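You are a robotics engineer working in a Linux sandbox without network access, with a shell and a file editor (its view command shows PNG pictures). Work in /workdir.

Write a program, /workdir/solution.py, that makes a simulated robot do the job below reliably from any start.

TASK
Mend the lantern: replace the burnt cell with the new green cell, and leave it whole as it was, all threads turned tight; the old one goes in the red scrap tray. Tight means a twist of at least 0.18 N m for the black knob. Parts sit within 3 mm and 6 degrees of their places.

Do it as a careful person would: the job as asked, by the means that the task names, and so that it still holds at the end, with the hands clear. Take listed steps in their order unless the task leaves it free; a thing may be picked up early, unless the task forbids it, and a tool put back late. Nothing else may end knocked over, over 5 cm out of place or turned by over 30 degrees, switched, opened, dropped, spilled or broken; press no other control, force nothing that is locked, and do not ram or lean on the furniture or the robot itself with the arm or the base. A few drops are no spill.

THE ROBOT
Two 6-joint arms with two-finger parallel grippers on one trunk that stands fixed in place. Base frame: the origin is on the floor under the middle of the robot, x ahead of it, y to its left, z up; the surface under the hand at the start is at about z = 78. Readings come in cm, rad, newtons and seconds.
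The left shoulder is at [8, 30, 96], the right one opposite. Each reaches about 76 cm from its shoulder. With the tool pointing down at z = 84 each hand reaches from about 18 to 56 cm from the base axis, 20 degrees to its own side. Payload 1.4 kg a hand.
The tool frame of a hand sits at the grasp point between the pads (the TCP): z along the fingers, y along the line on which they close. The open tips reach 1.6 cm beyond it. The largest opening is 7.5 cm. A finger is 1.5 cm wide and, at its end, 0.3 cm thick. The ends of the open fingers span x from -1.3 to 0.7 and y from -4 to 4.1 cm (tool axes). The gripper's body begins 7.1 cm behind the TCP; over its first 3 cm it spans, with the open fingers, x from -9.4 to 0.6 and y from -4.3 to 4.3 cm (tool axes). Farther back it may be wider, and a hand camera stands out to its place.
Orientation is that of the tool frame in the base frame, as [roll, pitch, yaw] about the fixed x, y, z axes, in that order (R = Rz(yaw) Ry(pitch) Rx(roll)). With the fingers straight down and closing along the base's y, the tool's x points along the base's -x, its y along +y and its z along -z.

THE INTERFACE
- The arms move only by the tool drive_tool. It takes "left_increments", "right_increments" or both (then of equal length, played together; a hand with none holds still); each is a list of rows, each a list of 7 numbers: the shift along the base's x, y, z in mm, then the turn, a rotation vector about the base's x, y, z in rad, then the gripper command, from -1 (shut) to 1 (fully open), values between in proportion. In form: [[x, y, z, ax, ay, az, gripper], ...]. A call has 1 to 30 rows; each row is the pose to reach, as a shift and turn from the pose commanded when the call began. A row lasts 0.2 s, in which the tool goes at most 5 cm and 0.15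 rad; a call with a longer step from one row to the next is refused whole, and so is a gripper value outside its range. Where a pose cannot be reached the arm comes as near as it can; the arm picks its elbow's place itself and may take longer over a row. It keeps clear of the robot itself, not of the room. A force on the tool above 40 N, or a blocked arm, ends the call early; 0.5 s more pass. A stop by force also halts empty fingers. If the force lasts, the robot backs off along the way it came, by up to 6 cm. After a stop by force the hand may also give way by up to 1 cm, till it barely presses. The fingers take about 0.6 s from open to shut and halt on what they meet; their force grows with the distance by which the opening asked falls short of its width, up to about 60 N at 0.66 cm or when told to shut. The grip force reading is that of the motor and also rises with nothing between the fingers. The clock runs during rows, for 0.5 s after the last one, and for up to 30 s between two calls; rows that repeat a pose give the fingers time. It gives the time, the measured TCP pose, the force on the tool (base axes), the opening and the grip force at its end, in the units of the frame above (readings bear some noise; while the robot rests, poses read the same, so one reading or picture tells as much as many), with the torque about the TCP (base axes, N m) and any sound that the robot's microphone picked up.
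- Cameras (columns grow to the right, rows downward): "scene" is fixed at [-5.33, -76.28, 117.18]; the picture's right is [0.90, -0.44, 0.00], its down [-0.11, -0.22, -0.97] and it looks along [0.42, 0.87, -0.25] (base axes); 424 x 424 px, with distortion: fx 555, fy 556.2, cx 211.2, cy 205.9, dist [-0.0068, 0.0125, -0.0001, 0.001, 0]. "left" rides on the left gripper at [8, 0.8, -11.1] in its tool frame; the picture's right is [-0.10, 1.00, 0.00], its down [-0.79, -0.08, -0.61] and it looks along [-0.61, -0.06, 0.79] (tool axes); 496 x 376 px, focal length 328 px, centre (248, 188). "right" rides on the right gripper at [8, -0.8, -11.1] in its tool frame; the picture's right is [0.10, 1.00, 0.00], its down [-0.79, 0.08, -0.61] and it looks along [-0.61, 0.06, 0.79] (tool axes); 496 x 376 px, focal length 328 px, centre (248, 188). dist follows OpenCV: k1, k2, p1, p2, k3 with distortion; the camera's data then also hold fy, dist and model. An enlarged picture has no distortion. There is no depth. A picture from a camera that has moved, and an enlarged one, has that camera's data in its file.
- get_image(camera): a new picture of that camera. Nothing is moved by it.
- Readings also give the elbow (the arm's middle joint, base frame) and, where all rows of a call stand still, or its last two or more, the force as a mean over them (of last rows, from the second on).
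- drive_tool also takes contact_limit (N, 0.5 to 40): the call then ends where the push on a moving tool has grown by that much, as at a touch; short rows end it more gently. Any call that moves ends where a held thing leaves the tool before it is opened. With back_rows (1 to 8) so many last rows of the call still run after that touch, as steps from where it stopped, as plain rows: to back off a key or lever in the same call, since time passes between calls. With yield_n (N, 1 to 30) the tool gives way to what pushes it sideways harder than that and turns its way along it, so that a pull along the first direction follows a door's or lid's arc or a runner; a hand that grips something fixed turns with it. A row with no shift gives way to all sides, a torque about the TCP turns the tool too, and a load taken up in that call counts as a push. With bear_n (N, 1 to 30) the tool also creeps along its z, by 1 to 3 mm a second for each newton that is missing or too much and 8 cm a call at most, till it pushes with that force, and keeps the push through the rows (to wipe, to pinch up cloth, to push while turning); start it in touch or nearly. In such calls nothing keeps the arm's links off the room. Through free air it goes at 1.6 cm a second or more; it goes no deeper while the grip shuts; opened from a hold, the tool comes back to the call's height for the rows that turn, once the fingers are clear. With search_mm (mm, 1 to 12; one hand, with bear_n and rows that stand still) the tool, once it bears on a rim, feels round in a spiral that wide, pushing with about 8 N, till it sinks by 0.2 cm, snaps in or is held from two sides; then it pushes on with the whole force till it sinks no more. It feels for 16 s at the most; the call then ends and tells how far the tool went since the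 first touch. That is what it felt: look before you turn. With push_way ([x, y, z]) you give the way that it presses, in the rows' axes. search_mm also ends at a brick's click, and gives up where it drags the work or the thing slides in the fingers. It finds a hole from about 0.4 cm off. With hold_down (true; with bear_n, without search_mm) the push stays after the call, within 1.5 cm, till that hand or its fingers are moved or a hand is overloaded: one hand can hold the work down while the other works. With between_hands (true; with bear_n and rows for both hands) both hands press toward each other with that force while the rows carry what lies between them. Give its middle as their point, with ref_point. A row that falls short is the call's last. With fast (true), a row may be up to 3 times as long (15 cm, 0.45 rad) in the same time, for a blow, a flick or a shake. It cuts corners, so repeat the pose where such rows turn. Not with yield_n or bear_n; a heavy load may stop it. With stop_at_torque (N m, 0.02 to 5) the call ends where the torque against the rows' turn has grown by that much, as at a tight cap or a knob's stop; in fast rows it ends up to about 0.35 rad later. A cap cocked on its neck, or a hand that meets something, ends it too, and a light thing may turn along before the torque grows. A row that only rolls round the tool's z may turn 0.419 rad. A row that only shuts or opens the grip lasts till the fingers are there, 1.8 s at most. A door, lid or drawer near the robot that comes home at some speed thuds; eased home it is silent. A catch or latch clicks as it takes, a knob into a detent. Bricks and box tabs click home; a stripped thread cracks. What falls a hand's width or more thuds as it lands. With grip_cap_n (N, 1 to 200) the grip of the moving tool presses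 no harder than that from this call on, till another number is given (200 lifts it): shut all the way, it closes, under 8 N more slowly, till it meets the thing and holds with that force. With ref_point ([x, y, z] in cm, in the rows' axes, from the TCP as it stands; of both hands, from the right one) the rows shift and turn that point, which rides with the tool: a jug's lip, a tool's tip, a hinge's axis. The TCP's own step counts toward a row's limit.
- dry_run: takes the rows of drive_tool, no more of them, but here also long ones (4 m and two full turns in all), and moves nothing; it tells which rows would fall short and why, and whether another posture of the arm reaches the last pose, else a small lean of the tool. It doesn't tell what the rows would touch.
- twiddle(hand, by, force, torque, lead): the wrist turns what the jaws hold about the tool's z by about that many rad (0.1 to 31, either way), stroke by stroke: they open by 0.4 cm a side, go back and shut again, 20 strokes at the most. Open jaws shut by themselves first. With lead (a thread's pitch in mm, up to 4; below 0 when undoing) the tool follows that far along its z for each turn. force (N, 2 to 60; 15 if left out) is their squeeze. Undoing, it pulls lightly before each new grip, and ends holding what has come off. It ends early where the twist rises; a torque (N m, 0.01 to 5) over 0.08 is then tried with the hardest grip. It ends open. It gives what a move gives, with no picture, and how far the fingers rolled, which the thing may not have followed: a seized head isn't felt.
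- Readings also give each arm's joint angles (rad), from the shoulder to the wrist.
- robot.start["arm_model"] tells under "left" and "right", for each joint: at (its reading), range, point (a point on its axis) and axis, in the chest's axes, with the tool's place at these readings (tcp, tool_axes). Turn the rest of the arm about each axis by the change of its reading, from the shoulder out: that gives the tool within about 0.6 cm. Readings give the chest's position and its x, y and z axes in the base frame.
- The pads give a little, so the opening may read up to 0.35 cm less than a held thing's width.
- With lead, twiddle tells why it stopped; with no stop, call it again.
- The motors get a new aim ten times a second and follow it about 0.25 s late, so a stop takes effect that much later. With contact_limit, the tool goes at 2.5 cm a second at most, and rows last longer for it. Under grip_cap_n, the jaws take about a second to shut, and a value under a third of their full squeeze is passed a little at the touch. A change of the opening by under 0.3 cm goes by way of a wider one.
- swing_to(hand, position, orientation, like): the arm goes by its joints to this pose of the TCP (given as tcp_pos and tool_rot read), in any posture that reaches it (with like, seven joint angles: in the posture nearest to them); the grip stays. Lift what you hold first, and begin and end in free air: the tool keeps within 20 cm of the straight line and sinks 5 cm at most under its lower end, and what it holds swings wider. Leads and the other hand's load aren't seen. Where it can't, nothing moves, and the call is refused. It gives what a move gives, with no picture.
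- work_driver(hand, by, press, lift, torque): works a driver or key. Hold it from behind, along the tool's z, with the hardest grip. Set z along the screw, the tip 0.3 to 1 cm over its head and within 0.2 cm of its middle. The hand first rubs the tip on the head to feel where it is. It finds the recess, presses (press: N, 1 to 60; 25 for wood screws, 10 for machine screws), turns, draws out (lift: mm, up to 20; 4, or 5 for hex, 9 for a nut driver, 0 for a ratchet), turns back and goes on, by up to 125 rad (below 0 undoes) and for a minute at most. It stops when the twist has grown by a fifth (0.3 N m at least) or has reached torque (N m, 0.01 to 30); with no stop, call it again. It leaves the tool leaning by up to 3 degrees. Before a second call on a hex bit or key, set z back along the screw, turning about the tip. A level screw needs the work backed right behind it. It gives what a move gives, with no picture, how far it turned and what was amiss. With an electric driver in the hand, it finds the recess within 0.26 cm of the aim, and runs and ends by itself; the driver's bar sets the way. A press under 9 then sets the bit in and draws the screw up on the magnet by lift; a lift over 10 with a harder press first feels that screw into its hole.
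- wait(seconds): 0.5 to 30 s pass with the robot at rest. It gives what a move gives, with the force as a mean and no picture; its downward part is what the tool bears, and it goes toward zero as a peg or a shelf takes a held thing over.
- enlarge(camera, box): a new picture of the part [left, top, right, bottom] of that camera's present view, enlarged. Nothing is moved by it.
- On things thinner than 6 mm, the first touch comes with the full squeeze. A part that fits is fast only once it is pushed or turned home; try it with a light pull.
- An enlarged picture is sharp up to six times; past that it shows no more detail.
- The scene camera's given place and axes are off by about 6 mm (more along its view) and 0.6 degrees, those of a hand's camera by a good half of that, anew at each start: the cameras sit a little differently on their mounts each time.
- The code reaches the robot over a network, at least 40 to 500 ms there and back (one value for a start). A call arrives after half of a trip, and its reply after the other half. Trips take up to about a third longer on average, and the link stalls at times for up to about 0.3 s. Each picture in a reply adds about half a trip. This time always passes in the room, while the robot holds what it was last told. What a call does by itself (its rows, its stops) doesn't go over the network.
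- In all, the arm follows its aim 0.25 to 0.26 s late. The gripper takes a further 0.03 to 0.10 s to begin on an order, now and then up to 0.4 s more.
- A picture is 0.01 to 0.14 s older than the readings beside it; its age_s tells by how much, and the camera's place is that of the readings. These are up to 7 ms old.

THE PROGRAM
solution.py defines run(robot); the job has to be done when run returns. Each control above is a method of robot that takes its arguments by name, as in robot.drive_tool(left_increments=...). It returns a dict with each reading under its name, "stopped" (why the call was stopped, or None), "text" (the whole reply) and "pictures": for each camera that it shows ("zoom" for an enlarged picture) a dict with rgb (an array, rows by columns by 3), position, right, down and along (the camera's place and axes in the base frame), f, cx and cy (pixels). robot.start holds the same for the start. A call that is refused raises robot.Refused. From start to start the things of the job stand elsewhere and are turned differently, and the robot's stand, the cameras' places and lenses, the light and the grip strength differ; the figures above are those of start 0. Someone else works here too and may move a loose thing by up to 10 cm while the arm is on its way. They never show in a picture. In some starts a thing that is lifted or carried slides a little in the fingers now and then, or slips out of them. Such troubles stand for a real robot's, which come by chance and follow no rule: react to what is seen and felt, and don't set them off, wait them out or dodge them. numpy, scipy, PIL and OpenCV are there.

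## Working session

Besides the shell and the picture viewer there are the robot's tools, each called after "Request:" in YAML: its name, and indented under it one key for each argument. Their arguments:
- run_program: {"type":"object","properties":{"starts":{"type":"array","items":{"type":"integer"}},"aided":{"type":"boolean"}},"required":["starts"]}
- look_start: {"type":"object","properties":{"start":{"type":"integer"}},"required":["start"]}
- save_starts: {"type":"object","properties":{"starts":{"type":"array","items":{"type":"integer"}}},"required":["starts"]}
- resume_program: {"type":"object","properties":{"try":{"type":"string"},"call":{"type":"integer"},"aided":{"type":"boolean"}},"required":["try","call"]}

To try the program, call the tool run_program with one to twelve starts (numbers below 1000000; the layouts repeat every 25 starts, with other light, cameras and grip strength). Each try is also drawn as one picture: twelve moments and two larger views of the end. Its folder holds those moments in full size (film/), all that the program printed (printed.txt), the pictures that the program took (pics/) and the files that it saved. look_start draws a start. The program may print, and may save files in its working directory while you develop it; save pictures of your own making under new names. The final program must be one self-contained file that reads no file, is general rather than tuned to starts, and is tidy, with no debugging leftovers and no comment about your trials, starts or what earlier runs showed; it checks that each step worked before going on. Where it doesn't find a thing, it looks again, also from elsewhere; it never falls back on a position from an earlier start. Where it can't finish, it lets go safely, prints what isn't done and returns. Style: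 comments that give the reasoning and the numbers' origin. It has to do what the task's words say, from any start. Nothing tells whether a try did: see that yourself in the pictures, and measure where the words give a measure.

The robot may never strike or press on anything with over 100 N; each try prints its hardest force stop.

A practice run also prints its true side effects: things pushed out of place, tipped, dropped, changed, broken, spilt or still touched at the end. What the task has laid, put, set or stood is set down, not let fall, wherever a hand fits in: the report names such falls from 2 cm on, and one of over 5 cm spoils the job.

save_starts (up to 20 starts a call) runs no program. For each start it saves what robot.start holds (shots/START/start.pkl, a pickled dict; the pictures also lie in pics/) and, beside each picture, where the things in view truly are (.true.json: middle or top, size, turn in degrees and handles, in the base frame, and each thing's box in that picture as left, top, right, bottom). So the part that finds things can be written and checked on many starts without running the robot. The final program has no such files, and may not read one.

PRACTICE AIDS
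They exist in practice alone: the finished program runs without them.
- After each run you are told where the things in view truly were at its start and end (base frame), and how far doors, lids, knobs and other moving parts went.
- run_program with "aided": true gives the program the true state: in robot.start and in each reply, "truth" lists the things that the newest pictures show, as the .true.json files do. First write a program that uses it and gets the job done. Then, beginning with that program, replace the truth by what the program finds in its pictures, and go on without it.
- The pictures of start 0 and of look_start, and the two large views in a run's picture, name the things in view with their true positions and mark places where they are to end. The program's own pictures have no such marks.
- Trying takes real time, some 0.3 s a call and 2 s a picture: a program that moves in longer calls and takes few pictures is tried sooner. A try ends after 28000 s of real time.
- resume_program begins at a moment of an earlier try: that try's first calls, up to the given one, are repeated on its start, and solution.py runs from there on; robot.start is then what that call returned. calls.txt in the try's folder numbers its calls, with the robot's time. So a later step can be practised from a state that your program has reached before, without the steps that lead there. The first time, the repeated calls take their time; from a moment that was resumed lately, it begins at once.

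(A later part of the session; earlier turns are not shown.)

Request:
run_program:
  starts: [301,306,319,305,308,310,314,322]
  aided: true

```text
start 301: the program ran to its end; ended at 825 s after 409 calls; force stops 0; side effects: none; picture: runs/030_start301/film.png
truly, at the start (base frame, cm): green cell middle [36.0, 28.6, 82.0], turned 102.0 degrees; light tower middle [43.5, 25.0, 86.9], turned -90.0 degrees; lantern globe middle [43.5, 25.0, 88.5], turned -90.0 degrees; lantern hat middle [43.5, 25.0, 91.4], turned -90.0 degrees; black knob middle [43.5, 25.0, 93.4], turned -90.0 degrees; red scrap tray top [42.5, -3.5, 79.2], turned -90.0 degrees; battery lead middle [42.5, -35.6, 79.0], turned to -0.0 degrees (shut 0.0, open 110.0); battery lead middle [41.9, -36.1, 78.9], turned to 0.0 degrees (shut 0.0, open 110.0); driver board middle [41.2, -38.2, 78.6], turned to -0.0 degrees (shut 0.0, open 170.0); battery middle [33.8, -38.0, 79.3], turned -4.0 degrees; battery middle [43.7, -40.4, 79.3], turned 174.0 degrees; driver board middle [35.9, -40.0, 78.6], turned to -0.0 degrees (shut 0.0, open 170.0); lantern body middle [43.5, 25.0, 86.2], turned -90.0 degrees; battery lead middle [35.6, -42.1, 78.9], turned to 0.0 degrees (shut 0.0, open 110.0); battery middle [50.1, -38.0, 79.3], turned 3.0 degrees; driver board middle [47.7, -40.2, 78.6], turned to 0.0 degrees (shut 0.0, open 170.0)
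truly, at the end (base frame, cm): green cell middle [36.0, 28.6, 82.0], turned 102.0 degrees; light tower middle [43.3, 24.7, 86.9], turned -84.0 degrees; lantern globe middle [43.3, 24.7, 88.5], turned -84.0 degrees; lantern hat middle [37.9, 12.2, 80.8], turned -107.0 degrees; black knob middle [34.7, 41.0, 79.6], turned -46.0 degrees; red scrap tray top [42.5, -3.5, 79.2], turned -90.0 degrees; battery middle [33.8, -38.0, 79.3], turned -4.0 degrees; driver board middle [35.9, -40.0, 78.6], turned to -0.0 degrees (shut 0.0, open 170.0); lantern body middle [43.4, 24.8, 86.2], turned -85.0 degrees; driver board middle [33.2, -49.8, 78.6], turned to -0.0 degrees (shut 0.0, open 170.0); driver board middle [41.2, -38.2, 78.6], turned to -0.0 degrees (shut 0.0, open 170.0); grey rework board middle [42.5, 25.0, 79.5], turned -90.0 degrees; battery middle [35.9, -51.6, 79.3], turned -173.0 degrees; battery middle [43.7, -40.4, 79.3], turned 174.0 degrees; battery middle [41.3, -49.2, 79.3], turned 9.0 degrees; driver board middle [47.7, -40.2, 78.6], turned to 0.0 degrees (shut 0.0, open 170.0)
truly, parts that move: battery lead turns from 0 (shut) to 110 (open) degrees: -0 at the start, -0 to -0 on the way, -0 at the end; battery lead turns from 0 (shut) to 110 (open) degrees: 0 at the start, 0 to 0 on the way, 0 at the end; driver board turns from 0 (shut) to 170 (open) degrees: -0 at the start, -0 to -0 on the way, -0 at the end; driver board turns from 0 (shut) to 170 (open) degrees: -0 at the start, -0 to -0 on the way, -0 at the end; battery lead turns from 0 (shut) to 110 (open) degrees: 0 at the start, 0 to 0 on the way, 0 at the end; driver board turns from 0 (shut) to 170 (open) degrees: 0 at the start, 0 to 0 on the way, 0 at the end; battery lead turns from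 0 (shut) to 110 (open) degrees: -0 at the start, -0 to -0 on the way, -0 at the end; driver board turns from 0 (shut) to 170 (open) degrees: -0 at the start, -0 to -0 on the way, -0 at the end
Gave up: the hat cannot be found. Not done: take off the hat, take off the light tower, put the burnt cell in the tray, put in the new cell, turn the lantern back, put on the light tower, put on the hat, screw the knob tight, stand the lantern as it stood, take the hand away.

start 306: the program ran to its end; ended at 1168 s after 540 calls; force stops 0; side effects: none; picture: runs/030_start306/film.png
truly, at the start (base frame, cm): green cell middle [51.7, 16.2, 82.0], turned -13.0 degrees; light tower middle [43.5, 25.0, 86.9], turned -90.0 degrees; lantern globe middle [43.5, 25.0, 88.5], turned -90.0 degrees; lantern hat middle [43.5, 25.0, 91.4], turned -90.0 degrees; black knob middle [43.5, 25.0, 93.4], turned -90.0 degrees; battery lead middle [42.5, -35.6, 79.0], turned to -0.0 degrees (shut 0.0, open 110.0); battery lead middle [41.9, -36.1, 78.9], turned to 0.0 degrees (shut 0.0, open 110.0); battery lead middle [43.4, -35.8, 79.1], turned to 0.0 degrees (shut 0.0, open 110.0); battery lead middle [43.8, -36.6, 79.3], turned to 0.0 degrees (shut 0.0, open 110.0); driver board middle [41.2, -38.2, 78.6], turned to -0.0 degrees (shut 0.0, open 170.0); battery middle [43.7, -40.4, 79.3], turned 174.0 degrees; driver board middle [35.9, -40.0, 78.6], turned to -0.0 degrees (shut 0.0, open 170.0); lantern body middle [43.5, 25.0, 86.2], turned -90.0 degrees; battery middle [50.1, -38.0, 79.3], turned 3.0 degrees; driver board middle [47.7, -40.2, 78.6], turned to 0.0 degrees (shut 0.0, open 170.0); grey rework board middle [42.5, 25.0, 79.5], turned -90.0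 degrees
truly, at the end (base frame, cm): light tower middle [43.2, 25.1, 86.9], turned -90.0 degrees; lantern globe middle [43.3, 25.1, 88.5], turned -91.0 degrees; lantern hat middle [43.3, 25.1, 91.4], turned -91.0 degrees; black knob middle [43.2, 25.1, 93.4], turned -110.0 degrees; burnt cell middle [44.3, -4.4, 82.4], turned 136.0 degrees; red scrap tray top [42.5, -3.5, 79.2], turned -90.0 degrees; battery middle [33.8, -38.0, 79.3], turned -4.0 degrees; driver board middle [35.9, -40.0, 78.6], turned to -0.0 degrees (shut 0.0, open 170.0); lantern body middle [43.2, 25.1, 86.2], turned -90.0 degrees; driver board middle [33.2, -49.8, 78.6], turned to -0.0 degrees (shut 0.0, open 170.0); driver board middle [41.2, -38.2, 78.6], turned to -0.0 degrees (shut 0.0, open 170.0); grey rework board middle [42.5, 25.0, 79.5], turned -90.0 degrees; battery middle [35.9, -51.6, 79.3], turned -173.0 degrees; battery middle [43.7, -40.4, 79.3], turned 174.0 degrees; battery middle [41.3, -49.2, 79.3], turned 9.0 degrees; driver board middle [47.7, -40.2, 78.6], turned to 0.0 degrees (shut 0.0, open 170.0)
truly, parts that move: battery lead turns from 0 (shut) to 110 (open) degrees: -0 at the start, -0 to -0 on the way, -0 at the end; battery lead turns from 0 (shut) to 110 (open) degrees: 0 at the start, 0 to 0 on the way, 0 at the end; battery lead turns from 0 (shut) to 110 (open) degrees: 0 at the start, 0 to 0 on the way, 0 at the end; battery lead turns from 0 (shut) to 110 (open) degrees: 0 at the start, 0 to 0 on the way, 0 at the end; driver board turns from 0 (shut) to 170 (open) degrees: -0 at the start, -0 to -0 on the way, -0 at the end; driver board turns from 0 (shut) to 170 (open) degrees: -0 at the start, -0 to -0 on the way, -0 at the end; driver board turns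 from 0 (shut) to 170 (open) degrees: 0 at the start, 0 to 0 on the way, 0 at the end; driver board turns from 0 (shut) to 170 (open) degrees: -0 at the start, -0 to -0 on the way, -0 at the end
The lantern is mended.

start 319: the program ran to its end; ended at 1080 s after 541 calls; force stops 0; side effects: ln body was pushed out of place; picture: runs/030_start319/film.png
truly, at the start (base frame, cm): green cell middle [48.5, 22.1, 82.0], turned -157.0 degrees; light tower middle [48.5, 15.0, 86.9], turned -90.0 degrees; lantern globe middle [48.5, 15.0, 88.5], turned -90.0 degrees; lantern hat middle [48.5, 15.0, 91.4], turned -90.0 degrees; black knob middle [48.5, 15.0, 93.4], turned -90.0 degrees; red scrap tray top [50.2, -8.9, 79.2], turned -177.0 degrees; lantern body middle [48.5, 15.0, 86.2], turned -90.0 degrees; battery lead middle [47.5, -45.6, 79.0], turned to -0.0 degrees (shut 0.0, open 110.0); battery lead middle [46.9, -46.1, 78.9], turned to 0.0 degrees (shut 0.0, open 110.0); grey rework board middle [47.5, 15.0, 79.5], turned -90.0 degrees; battery lead middle [48.4, -45.8, 79.1], turned to 0.0 degrees (shut 0.0, open 110.0); driver board middle [46.2, -48.2, 78.6], turned to -0.0 degrees (shut 0.0, open 170.0); red scrap tray middle [50.2, -8.9, 80.5], turned -177.0 degrees; battery middle [55.1, -48.0, 79.3], turned 3.0 degrees; driver board middle [52.7, -50.2, 78.6], turned to 0.0 degrees (shut 0.0, open 170.0); battery tray middle [51.5, -55.0, 79.1], turned -90.0 degrees
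truly, at the end (base frame, cm): green cell middle [43.0, 22.7, 79.7], turned -84.0 degrees; green cell middle [42.7, 17.2, 82.5], turned 160.0 degrees; light tower middle [42.6, 30.3, 82.1], turned -66.0 degrees; lantern globe middle [42.6, 30.3, 83.7], turned -66.0 degrees; lantern hat middle [48.8, 41.4, 79.9], turned -50.0 degrees; black knob middle [38.6, 40.3, 79.6], turned -88.0 degrees; burnt cell middle [51.4, -9.0, 82.4], turned 141.0 degrees; red scrap tray top [50.2, -8.9, 79.2], turned -177.0 degrees; lantern body middle [41.3, 17.6, 86.2], turned 160.0 degrees; battery middle [38.8, -48.0, 79.3], turned -4.0 degrees; driver board middle [40.9, -50.0, 78.6], turned to -0.0 degrees (shut 0.0, open 170.0); driver board middle [46.2, -48.2, 78.6], turned to -0.0 degrees (shut 0.0, open 170.0); grey rework board middle [47.5, 15.0, 79.5], turned -90.0 degrees; driver board middle [38.2, -59.8, 78.6], turned to -0.0 degrees (shut 0.0, open 170.0); battery middle [48.7, -50.4, 79.3], turned 174.0 degrees; battery middle [40.9, -61.6, 79.3], turned -173.0 degrees
truly, parts that move: battery lead turns from 0 (shut) to 110 (open) degrees: -0 at the start, -0 to -0 on the way, -0 at the end; battery lead turns from 0 (shut) to 110 (open) degrees: 0 at the start, 0 to 0 on the way, 0 at the end; battery lead turns from 0 (shut) to 110 (open) degrees: 0 at the start, 0 to 0 on the way, 0 at the end; driver board turns from 0 (shut) to 170 (open) degrees: -0 at the start, -0 to -0 on the way, -0 at the end; driver board turns from 0 (shut) to 170 (open) degrees: 0 at the start, 0 to 0 on the way, 0 at the end; driver board turns from 0 (shut) to 170 (open) degrees: -0 at the start, -0 to -0 on the way, -0 at the end; driver board turns from 0 (shut) to 170 (open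) degrees: -0 at the start, -0 to -0 on the way, -0 at the end; green press button slides from 0 (shut) to 5 (open) mm: -0 at the start, -0 to -0 on the way, -0 at the end
Gave up: the new cell cannot be found. Not done: put in the new cell, turn the lantern back, put on the light tower, put on the hat, screw the knob tight, stand the lantern as it stood, take the hand away.

start 305: the program ran to its end; ended at 1344 s after 697 calls; force stops 0; side effects: none; picture: runs/030_start305/film.png
truly, at the start (base frame, cm): light tower middle [48.5, 5.0, 86.9], turned -90.0 degrees; lantern globe middle [48.5, 5.0, 88.5], turned -90.0 degrees; lantern hat middle [48.5, 5.0, 91.4], turned -90.0 degrees; black knob middle [48.5, 5.0, 93.4], turned -90.0 degrees; red scrap tray top [47.5, -23.5, 79.2], turned -90.0 degrees; red scrap tray middle [47.5, -23.5, 80.5], turned -90.0 degrees; lantern body middle [48.5, 5.0, 86.2], turned -90.0 degrees; grey rework board middle [47.5, 5.0, 79.5], turned -90.0 degrees; lantern leaflet middle [72.5, 5.0, 91.3], turned -90.0 degrees
truly, at the end (base frame, cm): light tower middle [48.2, 5.0, 86.9], turned -89.0 degrees; lantern globe middle [48.2, 5.0, 88.5], turned -89.0 degrees; lantern hat middle [48.2, 5.0, 91.4], turned -97.0 degrees; black knob middle [48.2, 5.0, 93.4], turned -92.0 degrees; burnt cell middle [47.6, -23.7, 82.4], turned 130.0 degrees; red scrap tray top [47.5, -23.5, 79.2], turned -90.0 degrees; red scrap tray middle [47.5, -23.5, 80.5], turned -90.0 degrees; battery middle [38.8, -58.0, 79.3], turned -4.0 degrees; driver board middle [40.9, -60.0, 78.6], turned to -0.0 degrees (shut 0.0, open 170.0); lantern body middle [48.2, 5.0, 86.2], turned -89.0 degrees; grey rework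 board middle [47.5, 5.0, 79.5], turned -90.0 degrees; driver board middle [38.2, -69.8, 78.6], turned to -0.0 degrees (shut 0.0, open 170.0); battery middle [55.1, -58.0, 79.3], turned 3.0 degrees; battery middle [40.9, -71.6, 79.3], turned -173.0 degrees
truly, parts that move: driver board turns from 0 (shut) to 170 (open) degrees: 0 at the start, 0 to 0 on the way, 0 at the end; driver board turns from 0 (shut) to 170 (open) degrees: -0 at the start, -0 to -0 on the way, -0 at the end; driver board turns from 0 (shut) to 170 (open) degrees: -0 at the start, -0 to -0 on the way, -0 at the end; driver board turns from 0 (shut) to 170 (open) degrees: 0 at the start, 0 to 0 on the way, 0 at the end; green press button slides from 0 (shut) to 5 (open) mm: -0 at the start, -0 to -0 on the way, -0 at the end; driver board turns from 0 (shut) to 170 (open) degrees: -0 at the start, -0 to -0 on the way, -0 at the end
The lantern is mended.

start 308: the program ran to its end; ended at 1465 s after 690 calls; force stops 0; side effects: none; picture: runs/030_start308/film.png
truly, at the start (base frame, cm): green cell middle [38.1, 2.2, 82.0], turned 16.0 degrees; light tower middle [43.5, 20.0, 86.9], turned -90.0 degrees; lantern globe middle [43.5, 20.0, 88.5], turned -90.0 degrees; lantern hat middle [43.5, 20.0, 91.4], turned -90.0 degrees; black knob middle [43.5, 20.0, 93.4], turned -90.0 degrees; red scrap tray top [42.5, -8.5, 79.2], turned -90.0 degrees; lantern body middle [43.5, 20.0, 86.2], turned -90.0 degrees; battery lead middle [42.5, -40.6, 79.0], turned to -0.0 degrees (shut 0.0, open 110.0); battery lead middle [43.4, -40.8, 79.1], turned to 0.0 degrees (shut 0.0, open 110.0); battery lead middle [41.9, -41.1, 78.9], turned to 0.0 degrees (shut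 0.0, open 110.0); grey rework board middle [42.5, 20.0, 79.5], turned -90.0 degrees; battery lead middle [43.8, -41.6, 79.3], turned to 0.0 degrees (shut 0.0, open 110.0); driver board middle [41.2, -43.2, 78.6], turned to -0.0 degrees (shut 0.0, open 170.0); battery middle [33.8, -43.0, 79.3], turned -4.0 degrees; battery middle [43.7, -45.4, 79.3], turned 174.0 degrees; driver board middle [35.9, -45.0, 78.6], turned to -0.0 degrees (shut 0.0, open 170.0)
truly, at the end (base frame, cm): light tower middle [43.8, 19.6, 86.9], turned -102.0 degrees; lantern globe middle [43.8, 19.6, 88.5], turned -93.0 degrees; lantern hat middle [43.8, 19.6, 91.4], turned -55.0 degrees; black knob middle [43.7, 19.6, 93.4], turned -162.0 degrees; burnt cell middle [43.8, -9.1, 82.4], turned 128.0 degrees; red scrap tray top [42.5, -8.5, 79.2], turned -90.0 degrees; battery middle [33.8, -43.0, 79.3], turned -4.0 degrees; driver board middle [35.9, -45.0, 78.6], turned to -0.0 degrees (shut 0.0, open 170.0); lantern body middle [43.7, 19.6, 86.2], turned -98.0 degrees; driver board middle [41.2, -43.2, 78.6], turned to -0.0 degrees (shut 0.0, open 170.0); grey rework board middle [42.5, 20.0, 79.5], turned -90.0 degrees; driver board middle [33.2, -54.8, 78.6], turned to -0.0 degrees (shut 0.0, open 170.0); battery middle [43.7, -45.4, 79.3], turned 174.0 degrees; battery middle [35.9, -56.6, 79.3], turned -173.0 degrees; battery middle [41.3, -54.2, 79.3], turned 9.0 degrees; driver board middle [47.7, -45.2, 78.6], turned to 0.0 degrees (shut 0.0, open 170.0)
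truly, parts that move: battery lead turns from 0 (shut) to 110 (open) degrees: -0 at the start, -0 to -0 on the way, -0 at the end; battery lead turns from 0 (shut) to 110 (open) degrees: 0 at the start, 0 to 0 on the way, 0 at the end; battery lead turns from 0 (shut) to 110 (open) degrees: 0 at the start, 0 to 0 on the way, 0 at the end; battery lead turns from 0 (shut) to 110 (open) degrees: 0 at the start, 0 to 0 on the way, 0 at the end; driver board turns from 0 (shut) to 170 (open) degrees: -0 at the start, -0 to -0 on the way, -0 at the end; driver board turns from 0 (shut) to 170 (open) degrees: -0 at the start, -0 to -0 on the way, -0 at the end; green press button slides from 0 (shut) to 5 (open) mm: -0 at the start, -0 to -0 on the way, -0 at the end; driver board turns from 0 (shut) to 170 (open) degrees: -0 at the start, -0 to -0 on the way, -0 at the end
The lantern is mended.

start 310: the program ran to its end; ended at 1224 s after 696 calls; force stops 0; side effects: none; picture: runs/030_start310/film.png
truly, at the start (base frame, cm): green cell middle [51.5, 23.1, 82.0], turned 165.0 degrees; light tower middle [43.5, 25.0, 86.9], turned -90.0 degrees; lantern globe middle [43.5, 25.0, 88.5], turned -90.0 degrees; lantern hat middle [43.5, 25.0, 91.4], turned -90.0 degrees; black knob middle [43.5, 25.0, 93.4], turned -90.0 degrees; red scrap tray top [42.5, -3.5, 79.2], turned -90.0 degrees; battery lead middle [42.5, -35.6, 79.0], turned to -0.0 degrees (shut 0.0, open 110.0); battery lead middle [41.9, -36.1, 78.9], turned to 0.0 degrees (shut 0.0, open 110.0); battery lead middle [43.4, -35.8, 79.1], turned to 0.0 degrees (shut 0.0, open 110.0); driver board middle [41.2, -38.2, 78.6], turned to -0.0 degrees (shut 0.0, open 170.0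); battery middle [33.8, -38.0, 79.3], turned -4.0 degrees; battery middle [43.7, -40.4, 79.3], turned 174.0 degrees; driver board middle [35.9, -40.0, 78.6], turned to -0.0 degrees (shut 0.0, open 170.0); battery lead middle [35.6, -42.1, 78.9], turned to 0.0 degrees (shut 0.0, open 110.0); lantern body middle [43.5, 25.0, 86.2], turned -90.0 degrees; battery middle [50.1, -38.0, 79.3], turned 3.0 degrees
truly, at the end (base frame, cm): light tower middle [43.6, 25.4, 86.9], turned -97.0 degrees; lantern globe middle [43.6, 25.4, 88.5], turned -95.0 degrees; lantern hat middle [43.6, 25.4, 91.4], turned -53.0 degrees; black knob middle [43.5, 25.4, 93.4], turned -154.0 degrees; burnt cell middle [44.1, -5.6, 82.4], turned 134.0 degrees; red scrap tray top [42.5, -3.5, 79.2], turned -90.0 degrees; battery middle [33.8, -38.0, 79.3], turned -4.0 degrees; driver board middle [35.9, -40.0, 78.6], turned to -0.0 degrees (shut 0.0, open 170.0); lantern body middle [43.5, 25.4, 86.2], turned -94.0 degrees; driver board middle [33.2, -49.8, 78.6], turned to -0.0 degrees (shut 0.0, open 170.0); driver board middle [41.2, -38.2, 78.6], turned to -0.0 degrees (shut 0.0, open 170.0); grey rework board middle [42.5, 25.0, 79.5], turned -90.0 degrees; battery middle [35.9, -51.6, 79.3], turned -173.0 degrees; battery middle [43.7, -40.4, 79.3], turned 174.0 degrees; battery middle [41.3, -49.2, 79.3], turned 9.0 degrees; driver board middle [47.7, -40.2, 78.6], turned to 0.0 degrees (shut 0.0, open 170.0)
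truly, parts that move: battery lead turns from 0 (shut) to 110 (open) degrees: -0 at the start, -0 to -0 on the way, -0 at the end; battery lead turns from 0 (shut) to 110 (open) degrees: 0 at the start, 0 to 0 on the way, 0 at the end; battery lead turns from 0 (shut) to 110 (open) degrees: 0 at the start, 0 to 0 on the way, 0 at the end; driver board turns from 0 (shut) to 170 (open) degrees: -0 at the start, -0 to -0 on the way, -0 at the end; driver board turns from 0 (shut) to 170 (open) degrees: -0 at the start, -0 to -0 on the way, -0 at the end; battery lead turns from 0 (shut) to 110 (open) degrees: 0 at the start, 0 to 0 on the way, 0 at the end; battery lead turns from 0 (shut) to 110 (open) degrees: -0 at the start, -0 to -0 on the way, -0 at the end; driver board turns from 0 (shut) to 170 (open) degrees: -0 at the start, -0 to -0 on the way, -0 at the end
The lantern is mended.

start 314: the program ran to its end; ended at 1454 s after 744 calls; force stops 0; side effects: none; picture: runs/030_start314/film.png
truly, at the start (base frame, cm): green cell middle [42.8, 5.5, 82.0], turned -105.0 degrees; light tower middle [48.5, 20.0, 86.9], turned -90.0 degrees; lantern globe middle [48.5, 20.0, 88.5], turned -90.0 degrees; lantern hat middle [48.5, 20.0, 91.4], turned -90.0 degrees; black knob middle [48.5, 20.0, 93.4], turned -90.0 degrees; red scrap tray top [47.5, -8.5, 79.2], turned -90.0 degrees; lantern body middle [48.5, 20.0, 86.2], turned -90.0 degrees; battery middle [38.8, -43.0, 79.3], turned -4.0 degrees; battery lead middle [47.5, -40.6, 79.0], turned to -0.0 degrees (shut 0.0, open 110.0); battery lead middle [46.9, -41.1, 78.9], turned to 0.0 degrees (shut 0.0, open 110.0); grey rework board middle [47.5, 20.0, 79.5], turned -90.0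 degrees; battery lead middle [48.8, -41.6, 79.3], turned to 0.0 degrees (shut 0.0, open 110.0); driver board middle [46.2, -43.2, 78.6], turned to -0.0 degrees (shut 0.0, open 170.0); driver board middle [40.9, -45.0, 78.6], turned to -0.0 degrees (shut 0.0, open 170.0); battery middle [48.7, -45.4, 79.3], turned 174.0 degrees; battery middle [55.1, -43.0, 79.3], turned 3.0 degrees
truly, at the end (base frame, cm): light tower middle [48.0, 20.0, 86.9], turned -59.0 degrees; lantern globe middle [48.1, 20.0, 88.5], turned -59.0 degrees; lantern hat middle [48.1, 20.0, 91.4], turned -92.0 degrees; black knob middle [48.1, 19.9, 93.4], turned -22.0 degrees; burnt cell middle [48.1, -9.1, 82.4], turned 140.0 degrees; red scrap tray top [47.5, -8.5, 79.2], turned -90.0 degrees; battery middle [38.8, -43.0, 79.3], turned -4.0 degrees; driver board middle [40.9, -45.0, 78.6], turned to -0.0 degrees (shut 0.0, open 170.0); lantern body middle [48.1, 19.9, 86.2], turned -90.0 degrees; driver board middle [38.2, -54.8, 78.6], turned to -0.0 degrees (shut 0.0, open 170.0); grey rework board middle [47.5, 20.0, 79.5], turned -90.0 degrees; driver board middle [46.2, -43.2, 78.6], turned to -0.0 degrees (shut 0.0, open 170.0); battery middle [40.9, -56.6, 79.3], turned -173.0 degrees; battery middle [48.7, -45.4, 79.3], turned 174.0 degrees; battery middle [46.3, -54.2, 79.3], turned 9.0 degrees; driver board middle [52.7, -45.2, 78.6], turned to 0.0 degrees (shut 0.0, open 170.0)
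truly, parts that move: battery lead turns from 0 (shut) to 110 (open) degrees: -0 at the start, -0 to -0 on the way, -0 at the end; battery lead turns from 0 (shut) to 110 (open) degrees: 0 at the start, 0 to 0 on the way, 0 at the end; battery lead turns from 0 (shut) to 110 (open) degrees: 0 at the start, 0 to 0 on the way, 0 at the end; driver board turns from 0 (shut) to 170 (open) degrees: -0 at the start, -0 to -0 on the way, -0 at the end; driver board turns from 0 (shut) to 170 (open) degrees: -0 at the start, -0 to -0 on the way, -0 at the end; driver board turns from 0 (shut) to 170 (open) degrees: 0 at the start, 0 to 0 on the way, 0 at the end; driver board turns from 0 (shut) to 170 (open) degrees: -0 at the start, -0 to -0 on the way, -0 at the end; battery lead turns from 0 (shut) to 110 (open) degrees: 0 at the start, 0 to 0 on the way, 0 at the end
The lantern is mended.

start 322: the program ran to its end; ended at 1069 s after 569 calls; force stops 0; side effects: none; picture: runs/030_start322/film.png
truly, at the start (base frame, cm): green cell middle [52.7, 6.6, 82.0], turned -70.0 degrees; light tower middle [48.5, 15.0, 86.9], turned -90.0 degrees; lantern globe middle [48.5, 15.0, 88.5], turned -90.0 degrees; lantern hat middle [48.5, 15.0, 91.4], turned -90.0 degrees; black knob middle [48.5, 15.0, 93.4], turned -90.0 degrees; red scrap tray top [47.5, -13.5, 79.2], turned -90.0 degrees; lantern body middle [48.5, 15.0, 86.2], turned -90.0 degrees; grey rework board middle [47.5, 15.0, 79.5], turned -90.0 degrees; battery lead middle [47.5, -45.6, 79.0], turned to -0.0 degrees (shut 0.0, open 110.0); battery lead middle [46.9, -46.1, 78.9], turned to 0.0 degrees (shut 0.0, open 110.0); red scrap tray middle [47.5, -13.5, 80.5], turned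 -90.0 degrees; battery middle [38.8, -48.0, 79.3], turned -4.0 degrees; battery lead middle [48.8, -46.6, 79.3], turned to 0.0 degrees (shut 0.0, open 110.0); driver board middle [46.2, -48.2, 78.6], turned to -0.0 degrees (shut 0.0, open 170.0); battery middle [48.7, -50.4, 79.3], turned 174.0 degrees; battery middle [55.1, -48.0, 79.3], turned 3.0 degrees
truly, at the end (base frame, cm): light tower middle [48.1, 15.2, 86.9], turned -91.0 degrees; lantern globe middle [48.1, 15.2, 88.5], turned -92.0 degrees; lantern hat middle [48.1, 15.2, 91.4], turned -109.0 degrees; black knob middle [48.2, 15.2, 93.4], turned 10.0 degrees; burnt cell middle [47.2, -13.6, 82.4], turned 134.0 degrees; red scrap tray top [47.5, -13.5, 79.2], turned -90.0 degrees; battery middle [38.8, -48.0, 79.3], turned -4.0 degrees; driver board middle [40.9, -50.0, 78.6], turned to -0.0 degrees (shut 0.0, open 170.0); lantern body middle [48.2, 15.2, 86.2], turned -89.0 degrees; driver board middle [46.2, -48.2, 78.6], turned to -0.0 degrees (shut 0.0, open 170.0); grey rework board middle [47.5, 15.0, 79.5], turned -90.0 degrees; driver board middle [38.2, -59.8, 78.6], turned to -0.0 degrees (shut 0.0, open 170.0); battery middle [48.7, -50.4, 79.3], turned 174.0 degrees; battery middle [40.9, -61.6, 79.3], turned -173.0 degrees; battery middle [46.3, -59.2, 79.3], turned 9.0 degrees; driver board middle [52.7, -50.2, 78.6], turned to 0.0 degrees (shut 0.0, open 170.0)
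truly, parts that move: battery lead turns from 0 (shut) to 110 (open) degrees: -0 at the start, -0 to -0 on the way, -0 at the end; battery lead turns from 0 (shut) to 110 (open) degrees: 0 at the start, 0 to 0 on the way, 0 at the end; battery lead turns from 0 (shut) to 110 (open) degrees: 0 at the start, 0 to 0 on the way, 0 at the end; driver board turns from 0 (shut) to 170 (open) degrees: -0 at the start, -0 to -0 on the way, -0 at the end; driver board turns from 0 (shut) to 170 (open) degrees: -0 at the start, -0 to -0 on the way, -0 at the end; driver board turns from 0 (shut) to 170 (open) degrees: 0 at the start, 0 to 0 on the way, 0 at the end; driver board turns from 0 (shut) to 170 (open) degrees: -0 at the start, -0 to -0 on the way, -0 at the end; driver board turns from 0 (shut) to 170 (open) degrees: -0 at the start, -0 to -0 on the way, -0 at the end
The lantern is mended.
```

```bash
cd /workdir; cat ov.sh st.sh nv.sh sum.sh; for s in 301 319; do echo == $s; sh ov.sh runs/030_start$s 70 | cut -c1-150; done
```

```text
# overview of a run
grep -v 'None ..stops so far' $1/notes.txt | grep -E 'STEP|TROUBLE|END|!!|^  > (line_up|shift|find|recover|park)|^  < (see_|knob_c)' | sed 's/ rise .*//; s/ call / c/; s/^STEP \([0-9]*\).* c\([0-9]*\) t \([0-9]*\).*/\n[\1] c\2 t\3/' | cut -c1-${2:-90} | sh nv.sh | tr '\n' ';' | sed 's/;;/\n/g; s/; /;/g'; echo
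# st.sh run k : notes of one step
awk -v k="$2" '/^STEP/{on=($2==k)} on' runs/$1/notes.txt | grep -v 'None ..stops so far'
# nv.sh notes-file : compact view
sed 's/  */ /g; s/\[ /[/g; s/ \]/]/g; s/\.0\b//g; s/\b0\././g' "$@"
# sum.sh NNN : troubles per try
for d in /workdir/runs/$1_start*; do echo "${d##*start}: $(grep -E 'TROUBLE|!!|^STEP' $d/notes.txt | grep -v 'None ..stops so far' | awk '/^STEP/{k=$2;next}{print "["k"]"$0}' | sed 's/ ## TROUBLE//; s/stopped in row [0-9]* (left hand)://' | grep -v 'the arm was stopped' | cut -c1-60 | sh /workdir/nv.sh | uniq -c | sed 's/^ *1 //; s/^ *//' | tr '\n' ';' | cut -c1-330) L$(grep -c '> line_up' $d/notes.txt) P$(grep -c 'knob_comes_off' $d/notes.txt) S$(grep -c '> shift' $d/notes.txt)"; done
== 301
;[0] c0 t0
[1] c3 t6;> find lantern 2.5;< see_button True ;< see_button False ;< see_button True ;< see_button True ;< see_button True 
[2] c21 t37;> find_part new cell;> find new cell 1 -22
[3] c25 t43
[4] c25 t43;< knob_comes_off True;> park
[5] c163 t340;< see_button True ;> park;## TROUBLE the hat isn't where it was;< see_button True ;> find_part hat;> find hat 1 -29.3;## TROUBLE the hat
== 319
;[0] c0 t0
[1] c3 t6;> find lantern 2.5;< see_button True ;< see_button False ;< see_button True ;< see_button True ;< see_button True 
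[2] c21 t37;> find_part new cell;> find new cell 1 -22
[3] c25 t42;> shift_lantern 0 [41. 17. 78.8];## TROUBLE the lantern isn't where it was;## TROUBLE the lantern isn't where it was;> find lantern 1;< se
[4] c68 t115;< knob_comes_off True;> park
[5] c189 t390;< see_button True ;> park
[6] c212 t431;< see_button True ;## TROUBLE injected: the held thing left the tool;< see_button True ;< see_button True ;> park
[7] c256 t502;< see_button True ;< see_cells 80 False 1 || B 41.6 17.4 86.2 y-86;< see_burnt_well 260;> shift_lantern -109.9 [40.95 17.03 78.87];## TR
[8] c330 t630;## TROUBLE the new cell isn't where it was;< see_button False ;< see_cells -94 -100 2 || B 41.3 17.6 86.2 y160;> find_part new cell;> fi
```

```bash
cd /workdir; sh st.sh 030_start301 5 | sh nv.sh | cut -c1-200 | head -62
```

```text
STEP 5 take off the hat call 163 t 340.8 real 650
 mv 164 t 343.9 tip [32.46 27.05 14.28] err [-. -.1 .04] [-.1 .2 -.2] P 0 F [-4. 1. -3.] Tz .04 gap 5.29
 fit 165 lantern sp 1 share .91 foot [43.82 24.7 .01] tilt [-.2 -.2] moved [.18 .04 .01]
 = rel head 6 || gc 36 28.6 82 y102 | T 43.3 24.8 86.9 y-84 | G 43.3 24.8 88.5 y-84 | H 43.3 24.7 91.4 y-84 | K 34.7 41 79.6 y-46 | B 43.4 24.8 86.2 y-85
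 < see_button True rise 2244
 < way_in (0, 25) hat [43.78 24.65 90.31] rise 2244
 > take hat 0 25
 mv 167 t 347.6 tip [38.56 25.4 16.91] err [.08 .02 .11] [-. . -.] P 0 F [-3. 1. -2.] Tz -.06 gap 4.9
 fit 168 lantern sp 1 share .89 foot [43.61 24.73 .03] tilt [.1 -.1] moved [-.15 .06 .03]
 = rel head 12 || gc 36 28.6 82 y102 | T 43.3 24.8 86.9 y-84 | G 43.3 24.8 88.5 y-84 | H 43.3 24.7 91.4 y-84 | K 34.7 41 79.6 y-46 | B 43.4 24.8 86.2 y-85
 mv 169 t 350.7 tip [41.88 24.92 13.73] err [-.17 -.03 -.1] [-. . -.1] P 0 F [-5. . -1.] Tz 0 gap 4.9
 fit 170 lantern sp .3 share .83 foot [43.59 24.73 .07] tilt [.1 -.1] moved [-.03 .01 .07]
 = rel head 12 || gc 36 28.6 82 y102 | T 43.3 24.8 86.9 y-84 | G 43.3 24.8 88.5 y-84 | H 43.3 24.7 91.4 y-84 | K 34.7 41 79.6 y-46 | B 43.4 24.8 86.2 y-85
 mv 171 t 353 tip [43.13 24.74 12.81] err [-.13 -.05 -.07] [. .2 -.1] P 0 F [-4. . -1.] Tz .02 gap 4.9
 mv 172 t 354.4 tip [43.44 24.7 12.98] err [.17 -.05 .11] [-.1 -.3 -.1] P 0 F [-5. 1. -1.] Tz .04 gap 4.9
 shut 15 2.27 16.7
 > lift
 mv 174 t 358.4 tip [43.63 24.67 13.6] err [.13 . -.21] [-. -. .] P 0 F [-. . -3.] Tz 0 gap 2.27
 mv 175 t 360.9 tip [43.4 24.71 17.31] err [-.09 .01 -.3] [. .3 -.] P 0 F [. . -3.] Tz .03 gap 2.27
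 mv 176 t 363.1 tip [39.6 25.25 17.73] err [.06 .01 .12] [-. -. .] P 0 F [5. -. 1.] Tz 0 gap 2.27
 fit 177 hat sp .2 share .80 foot [39.68 25.21 16.26] tilt [.3 .] moved [-.02 -.02 -.03]
 fit 177 hat sp .7 share .80 foot [39.68 25.21 16.26] tilt [.4 .] moved [-.02 -.02 -.03]
 = held [1.05 -.03 2.97] pitch .4 || gc 36 28.6 82 y102 | T 43.3 24.7 86.9 y-84 | G 43.3 24.7 88.5 y-84 | H 39.3 25.2 96.1 y-84 | K 34.7 41 79.6 y-46 | B 43.4 24.8 86.2 y-85
 > park
 > set_down [38. 12. 78.8] board
 mv 178 t 368.4 tip [36.28 13.43 5.94] err [-.1 .37 -.03] [.4 .1 .4] P 0 F [-1. -1. 2.] Tz .04 gap 2.27
 fit 179 hat sp .2 share .86 foot [36.33 13.38 4.44] tilt [.3 -.6] moved [-.01 .01 -.03]
 fit 179 hat sp .7 share .86 foot [36.33 13.38 4.44] tilt [.3 -.6] moved [-.01 .01 -.03]
 = held [1.08 -.03 2.99] pitch .6 || gc 36 28.6 82 y102 | T 43.3 24.7 86.9 y-84 | G 43.3 24.7 88.5 y-84 | H 36 13.4 84.2 y-106 t1 | K 34.7 41 79.6 y-46 | B 43.4 24.8 86.2 y-85 | tray 42.5 -3.5 80.5 y-
 < ground_is True [38. 12. 78.8] 4.7 False rise 2244
 mv 181 t 371.5 tip [38.04 12.05 3.45] err [.09 .04 .45] [-. -.1 .1] P 0 F [-5. 4. 4.] Tz -.03 gap 2.27
 > lower 
 mv 182 t 374.5 tip [37.87 12.15 2.31] err [-.1 .04 1.41] [. -. .1] P .5 F [-4. 3. 16.] Tz -.01 gap 2.27
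 > let_go board
 mv 185 t 380.1 tip [33.4 14.67 6.36] err [-.13 .02 .01] [.1 .2 -.] P 0 F [4. -2. -.] Tz -.01 gap 4.87
 fit 186 hat sp .5 share .41 foot [38.36 11.88 .82] tilt [-. .] moved [.43 -.2 -.01]
 ## TROUBLE the hat isn't where it was
 > free_hand
 mv 189 t 385.4 tip [28.87 17.23 10.3] err [-.19 .02 -.04] [.1 .2 -.] P 0 F [3. -. 1.] Tz -.04 gap 7.48
 > take_stock 0
 mv 190 t 387.8 tip [32.42 27.27 14.22] err [-.05 .05 -.13] [.1 .3 .2] P 0 F [-4. -1. -2.] Tz .02 gap 7.48
 fit 191 lantern sp 1 share .88 foot [43.89 24.75 .1] tilt [-1.1 -.3] moved [.14 -.01 .1]
 = rel head 11 || gc 36 28.6 82 y102 | T 43.3 24.7 86.9 y-84 | G 43.3 24.7 88.5 y-84 | H 37.9 12.2 80.8 y-107 t21 | K 34.7 41 79.6 y-46 | B 43.4 24.8 86.2 y-85
 < see_button True rise 2244
 < review_cells None rise 2244
 > find_part hat
 > find hat 1 -29.3
 mv 192 t 390.8 tip [26.4 21.67 23.19] err [.02 -.08 .19] [-.1 -.3 .] P 0 F [. 1. -3.] Tz -.05 gap 7.48
 fit 193 hat sp .8 share .49 foot [38.88 11.69 -.15] tilt [-.2 .3] moved [-.72 .35 -.15]
 fit 193 hat sp .8 share .66 foot [45.43 -40.13 -.24] tilt [.3 -.] moved [-.7 -.03 -.24]
 fit 193 hat sp .8 share .41 foot [57.85 32.68 .17] tilt [.2 -.3] moved [.29 .09 .17]
 mv 194 t 394.5 tip [17.87 11.04 22.89] err [.37 .03 -.11] [-.3 .2 .1] P 0 F [-1. 3. -4.] Tz .03 gap 7.48
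 fit 195 hat sp .8 share .44 foot [38.85 11.47 .29] tilt [-.1 .3] moved [-.75 .12 .29]
 fit 195 hat sp .8 share .48 foot [39.1 -39.69 -.11] tilt [.7 -.1] moved [.33 .41 -.11]
 fit 195 hat sp .8 share .41 foot [45.83 -40.55 .26] tilt [-1.1 .4] moved [-.33 -.45 .26]
 mv 196 t 399.6 tip [27.53 35.76 22.88] err [.28 -. -.12] [.1 -.1 -.1] P 0 F [-3. -. -3.] Tz -.06 gap 7.48
 fit 197 hat sp .8 share .55 foot [38.98 11.79 -.04] tilt [-.2 .] moved [-.62 -.38 -.04]
 mv 198 t 403.2 tip [33.47 17.79 12.34] err [.01 -.23 .05] [-.3 -. -.5] P 0 F [-3. 3. -1.] Tz -.04 gap 7.48
 fit 199 hat sp .8 share .53 foot [40.42 11.65 .1] tilt [-1.2 .9] moved [-.02 -.5 .1]
 fit 199 hat sp .8 share .00 foot [50.22 28.5 .] tilt [. .] moved [. . .]
 mv 200 t 408.3 tip [36.94 35.29 12.36] err [-.16 .01 .07] [.6 .2 .2] P 0 F [-4. -2. -2.] Tz .06 gap 7.48
 fit 201 hat sp .8 share .00 foot [47.77 18.7 .] tilt [. .] moved [. . .]
```

```bash
cd /workdir; sh st.sh 030_start319 8 | sh nv.sh | grep -v '^ mv' | cut -c1-190 | head -60
```

```text
STEP 8 load call 330 t 630.5 real 1029
 > fetch new cell 30
 %% INJECT move new cell [47.93 21.8 78.97] [53.27 27.99 78.97]
 < way_in (0, 30) new cell [53.27 27.99 78.97] [30, 36, 42, 48, 54] rise 2206
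 > take new cell 0 30
 fit 333 new cell sp 1 share .09 foot [54.24 29.38 .57] tilt [. .] moved [.97 1.39 .39]
 ## TROUBLE the new cell isn't where it was
 > free_hand
 > take_stock 0
 fit 338 lantern sp 1 share .88 foot [40.82 17.36 .1] tilt [-.3 .3] moved [.24 .05 .1]
 = rel head -102 || gc 48.5 22.1 82 y-157 | gc 42.7 17.2 82.5 y160 | T 42.6 30.3 82.1 y-66 | G 42.6 30.3 83.7 y-66 | H 48.8 41.4 79.9 y-50 | K 38.6 40.3 79.6 y-88 | bc 51.4 -9 82.4 y141 | B 
 < see_button False rise 2206
 fit 339 lantern sp .2 share .87 foot [40.76 17.38 .14] tilt [-. .] moved [-.03 .01 .14]
 = rel head -102 || gc 48.5 22.1 82 y-157 | gc 42.7 17.2 82.5 y160 | T 42.6 30.3 82.1 y-66 | G 42.6 30.3 83.7 y-66 | H 48.8 41.4 79.9 y-50 | K 38.6 40.3 79.6 y-88 | B 41.3 17.6 86.2 y160
 < see_cells -94 -100 2 || B 41.3 17.6 86.2 y160
 < review_cells None rise 2206
 > find_part new cell
 > find new cell 1 -2.4
 fit 341 new cell sp .8 share .67 foot [47.89 21.95 .02] tilt [-.2 .2] moved [.44 -.16 .02]
 fit 341 new cell sp .8 share .63 foot [47.34 22.2 .57] tilt [-.6 .1] moved [1.83 -.91 .57]
 fit 341 new cell sp .8 share .67 foot [48.36 21.74 -.46] tilt [.2 .2] moved [-1.03 .12 -.46]
 fit 341 new cell sp .8 share .37 foot [45.09 23.23 .63] tilt [.3 -.7] moved [1.59 -.41 .63]
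 fit 343 new cell sp 1 share .91 foot [47.93 21.83 -.03] tilt [.2 .2] moved [.06 -.13 -.05]
 > fetch new cell 30
 < way_in (-30, 30) new cell [47.93 21.83 78.77] [30, 36, 42, 48, 54] rise 2206
 > take new cell -30 30
 fit 346 new cell sp 1 share .75 foot [48. 21.45 -.23] tilt [.1 .] moved [.07 -.37 -.2]
 = rel head -96 || gc 48.5 22.1 82 y-157 | gc 42.7 17.2 82.5 y160 | T 42.6 30.3 82.1 y-66 | G 42.6 30.3 83.7 y-66 | H 48.8 41.4 79.9 y-50 | K 38.6 40.3 79.6 y-88 | bc 51.4 -9 82.4 y141 | B 4
 fit 348 new cell sp .3 share .74 foot [47.96 21.5 -.1] tilt [.1 -.] moved [-.03 .05 .13]
 = rel head -96 || gc 48.5 22.1 82 y-157 | gc 42.7 17.2 82.5 y160 | T 42.6 30.3 82.1 y-66 | G 42.6 30.3 83.7 y-66 | H 48.8 41.4 79.9 y-50 | K 38.6 40.3 79.6 y-88 | bc 51.4 -9 82.4 y141 | B 4
 shut 20 1.73 16.8
 > lift
 %% INJECT drop new cell board 2.6 unflagged
 shut 20 1.05 .1
 ## TROUBLE the new cell has left the fingers
 > free_hand
 > take_stock 15
 fit 359 lantern sp 1 share .87 foot [40.81 17.31 .13] tilt [-.3 -.1] moved [.01 -.09 .13]
 = rel head -96 || gc 43 22.7 79.7 y-84 t90 | gc 42.7 17.2 82.5 y160 | T 42.6 30.3 82.1 y-66 | G 42.6 30.3 83.7 y-66 | H 48.8 41.4 79.9 y-50 | K 38.6 40.3 79.6 y-88 | bc 51.4 -9 82.4 y141 | 
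 < see_button False rise 2206
 fit 360 lantern sp .6 share .90 foot [40.81 17.3 .09] tilt [-.1 -.1] moved [.01 -.01 .09]
 = rel head -96 || gc 43 22.7 79.7 y-84 t90 | gc 42.7 17.2 82.5 y160 | T 42.6 30.3 82.1 y-66 | G 42.6 30.3 83.7 y-66 | H 48.8 41.4 79.9 y-50 | K 38.6 40.3 79.6 y-88 | bc 51.4 -9 82.4 y141 | 
 fit 360 new cell sp .07 share .08 foot [39.42 17.71 .76] tilt [-.1 -.2] moved [. -. .22]
 < seat_miss None new cell rise 2206
 > find_part new cell
 > find new cell 1 -9.2
 fit 362 new cell sp .8 share .40 foot [40.83 23.16 -.11] tilt [-.2 .1] moved [-.25 .06 -.11]
 fit 362 new cell sp .8 share .28 foot [62.66 -1.4 -.37] tilt [.2 .2] moved [-.45 .49 -.37]
 fit 362 new cell sp .8 share .44 foot [64.08 9.08 .41] tilt [.3 .2] moved [.48 -.3 .41]
 fit 362 new cell sp .8 share .35 foot [40.25 23.23 .38] tilt [.3 -.1] moved [1.16 .11 .38]
 fit 364 new cell sp .8 share .32 foot [39.32 24.31 -.11] tilt [-. .2] moved [-.28 .23 -.11]
 fit 364 new cell sp .8 share .30 foot [63.96 9.06 .37] tilt [.4 .2] moved [.37 -.32 .37]
 fit 370 new cell sp .8 share .59 foot [48.63 -2.93 -.04] tilt [-.3 -.1] moved [-.3 -.07 -.04]
 fit 370 new cell sp .8 share .64 foot [49.67 -5.52 .24] tilt [-.3 -.2] moved [-.24 -.22 .24]
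 fit 370 new cell sp .8 share .38 foot [46.93 6.7 -.2] tilt [-. .1] moved [-.03 .25 -.2]
 fit 370 new cell sp .8 share .58 foot [50.61 -7.75 -.11] tilt [-.6 -.3] moved [-.29 -. -.11]
 fit 372 new cell sp .8 share .94 foot [52.21 -11.13 -.07] tilt [-. -.1] moved [-.13 .06 -.07]
 fit 372 new cell sp .8 share .25 foot [63.13 -2.29 -.29] tilt [-.2 -.] moved [-.49 .08 -.29]
 fit 376 new cell sp .8 share .69 foot [52.35 -10.26 -.22] tilt [-. .2] moved [-.48 -.04 -.22]
 fit 376 new cell sp .8 share .90 foot [50.49 -9.05 .56] tilt [-.4 .1] moved [1.07 -.79 .56]
```

```bash
cd /workdir; ls runs/030_start301/pics | sed -n 1,200p | tr '\n' ' ' | cut -c1-1500; cat util.py mont.py showfit.py | cut -c1-250
```

```text
000_left.json 000_left.png 000_right.json 000_right.png 000_scene.json 000_scene.png 002_left.json 002_left.png 006_left.json 006_left.png 009_left.json 009_left.png 011_left.json 011_left.png 014_left.json 014_left.png 016_left.json 016_left.png 019_left.json 019_left.png 021_left.json 021_left.png 024_left.json 024_left.png 026_left.json 026_left.png 028_left.json 028_left.png 031_left.json 031_left.png 035_left.json 035_left.png 039_left.json 039_left.png 050_left.json 050_left.png 059_left.json 059_left.png 070_left.json 070_left.png 079_left.json 079_left.png 090_left.json 090_left.png 099_left.json 099_left.png 110_left.json 110_left.png 119_left.json 119_left.png 128_left.json 128_left.png 139_left.json 139_left.png 149_left.json 149_left.png 159_left.json 159_left.png 167_left.json 167_left.png 175_left.json 175_left.png 182_left.json 182_left.png 189_zoom.json 189_zoom.png 191_zoom.json 191_zoom.png 192_left.json 192_left.png 199_left.json 199_left.png 201_left.json 201_left.png 204_left.json 204_left.png 206_left.json 206_left.png 214_zoom.json 214_zoom.png 216_zoom.json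 216_zoom.png 217_left.json 217_left.png 224_left.json 224_left.png 229_left.json 229_left.png 231_left.json 231_left.png 233_left.json 233_left.png 235_left.json 235_left.png 238_left.json 238_left.png 240_left.json 240_left.png 242_left.json 242_left.png 244_left.json 244_left.png 246_left.json 246_left.png 248_left.json 248_left.png 251_left.json 251_left.png 253_left.json 253_left.png 258_left.js
import sys,json,glob,pickle,numpy as np
sys.path.insert(0,'/workdir/src')
from PIL import Image
from mont import mont
np.set_printoptions(precision=2,suppress=True,linewidth=200)
def load(f):
    p=json.load(open(f[:-4]+'.json'));p['rgb']=np.array(Image.open(f).convert('RGB'));return p
def logs(d):
    out=[]
    with open(d+'/log.pkl','rb') as f:
        while True:
            try: out.append(pickle.load(f))
            except EOFError: return out
def looks(d,side='left'):
    """(file, log entry) of each picture the program took"""
    fs=sorted((f for f in glob.glob(d+'/pics/*.png') if not f.split('/')[-1].startswith('000')),key=lambda f:int(f.split('/')[-1].split('_')[0]))
    L=[e for e in logs(d) if e['kind']=='look']
    assert len(fs)==len(L),(len(fs),len(L))
    return {e['n']:(f,e) for f,e in zip(fs,L)}
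def view(fe):
    import cv2
    from vision import View,Pose
    f,e=fe;v=View(load(f));v.pose=Pose(*e['pose']);tool=Pose(*e['tool']);g=e['r'][e['side']+'_finger_gap']/2
    for side in (-1, 1):
        o=np.array([(0.8, g - 0.15, 1.8), (-1, g - 0.15, 1.6), (0.8, g + 0.4, 1.8), (0.9, g - 0.2, -6), (0.9, g + 3.2, -6), (-9, g - 0.2, -6)])
        cv2.fillConvexPoly(v.covered, cv2.convexHull(v.project(tool(o*[1, side, 1])).round().astype(np.int32)), 1)
    cv2.fillConvexPoly(v.covered, cv2.convexHull(v.project(tool([(x, y, -6) for x in (0.9, -9.4) for y in (-7, 7)])).round().astype(np.int32)), 1)
    v.tool=tool;return v
def draw(v,things,scale=1,circles=()):
    import cv2
    im=cv2.resize(np.clip(v.rgb*1.2,0,255).astype(np.uint8),None,fx=scale,fy=scale,interpolation=cv2.INTER_CUBIC)
    for t in things:
        if not any(c.look for c in t.cones): continue
        lk,uv,ways,_=pix(v,t,[o for o in things if o is not t])
        if not len(uv): continue
        off,st=v.edges(uv,ways,lk,2.5)
        for u,g in zip(uv,(np.abs(off)<1.3)&(st>.07)): cv2.circle(im,tuple(((u+.5)*scale-.5).round().astype(int).tolist()),1,(255,255,0) if g else (255,0,0),-1)
    for pose,r,z in circles:
        a=np.linspace(0,6.283,48)
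        for u in v.project(pose(np.c_[r*np.cos(a),r*np.sin(a),0*a+z])): cv2.circle(im,tuple(((u+.5)*scale-.5).round().astype(int).tolist()),1,(255,0,255),-1)
    return im

def pix(v,t,others=()):
    p,n,lk=v.outline(t,others,True);w=(n@v.pose.R)[:,:2];f=np.linalg.norm(w,axis=1)
    return lk,v.project(p),w/f[:,None],v.f[0]/((p-v.pose.p)@v.pose.axis)/f
import sys
from PIL import Image, ImageDraw
def mont(files,out,cols=3,scale=1.0,label=True):
    ims=[Image.open(f).convert('RGB') if isinstance(f,str) else Image.fromarray(f) for f in files]
    ims=[i.resize((int(i.width*scale),int(i.height*scale)),Image.LANCZOS) for i in ims]
    w=max(i.width for i in ims);h=max(i.height for i in ims)
    rows=(len(ims)+cols-1)//cols
    W=Image.new('RGB',(w*cols,h*rows))
    d=ImageDraw.Draw(W)
    for j,im in enumerate(ims):
        W.paste(im,(w*(j%cols),h*(j//cols)))
        if label and isinstance(files[j],str): d.text((w*(j%cols)+3,h*(j//cols)+2),'/'.join(files[j].split('/')[-3:])[-40:],fill=(255,255,0))
    W.save(out)
if __name__=='__main__':
    mont(sys.argv[4:],sys.argv[1],int(sys.argv[2]),float(sys.argv[3]))
"""python3 showfit.py scale cols run:call ... : draws last fit at these calls"""
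from util import *
from vision import *
import cv2
def fits(run):
    return [e for e in logs(run) if e['kind']=='fit']
def things(e,key='found'):
    return [Thing(e['name'],[Cone(*c) for c in e['cones']],Pose(*e[key]))]+[Thing(n,[Cone(*c) for c in cs],Pose(*p)) for n,cs,p in e['others']]
if __name__=='__main__':
    sc,cols=float(sys.argv[1]),int(sys.argv[2]);ims=[]
    for a in sys.argv[3:]:
        run,n=a.split(':');run='runs/'+run;n=int(n)
        L=looks(run);v=view(L[n]);F=[e for e in fits(run) if e['n']==n]
        if F: v.pose=Pose(*F[-1]['view'])
        im=draw(v,things(F[-1]) if F else [],sc)
        cv2.putText(im,a,(5,15),0,.5,(255,255,0));ims.append(im)
    h,w=max(i.shape[0] for i in ims),max(i.shape[1] for i in ims)
    W=np.zeros((h*-(-len(ims)//cols),w*cols,3),np.uint8)
    for k,im in enumerate(ims): W[k//cols*h:k//cols*h+im.shape[0],k%cols*w:k%cols*w+im.shape[1]]=im
    Image.fromarray(W).save('m.png')
```

```bash
cd /workdir; d=runs/030_start301/pics; python3 mont.py m.png 3 1 $d/019_left.png $d/021_left.png $d/217_left.png $d/224_left.png $d/231_left.png $d/233_left.png
```

```text
(no output)
```

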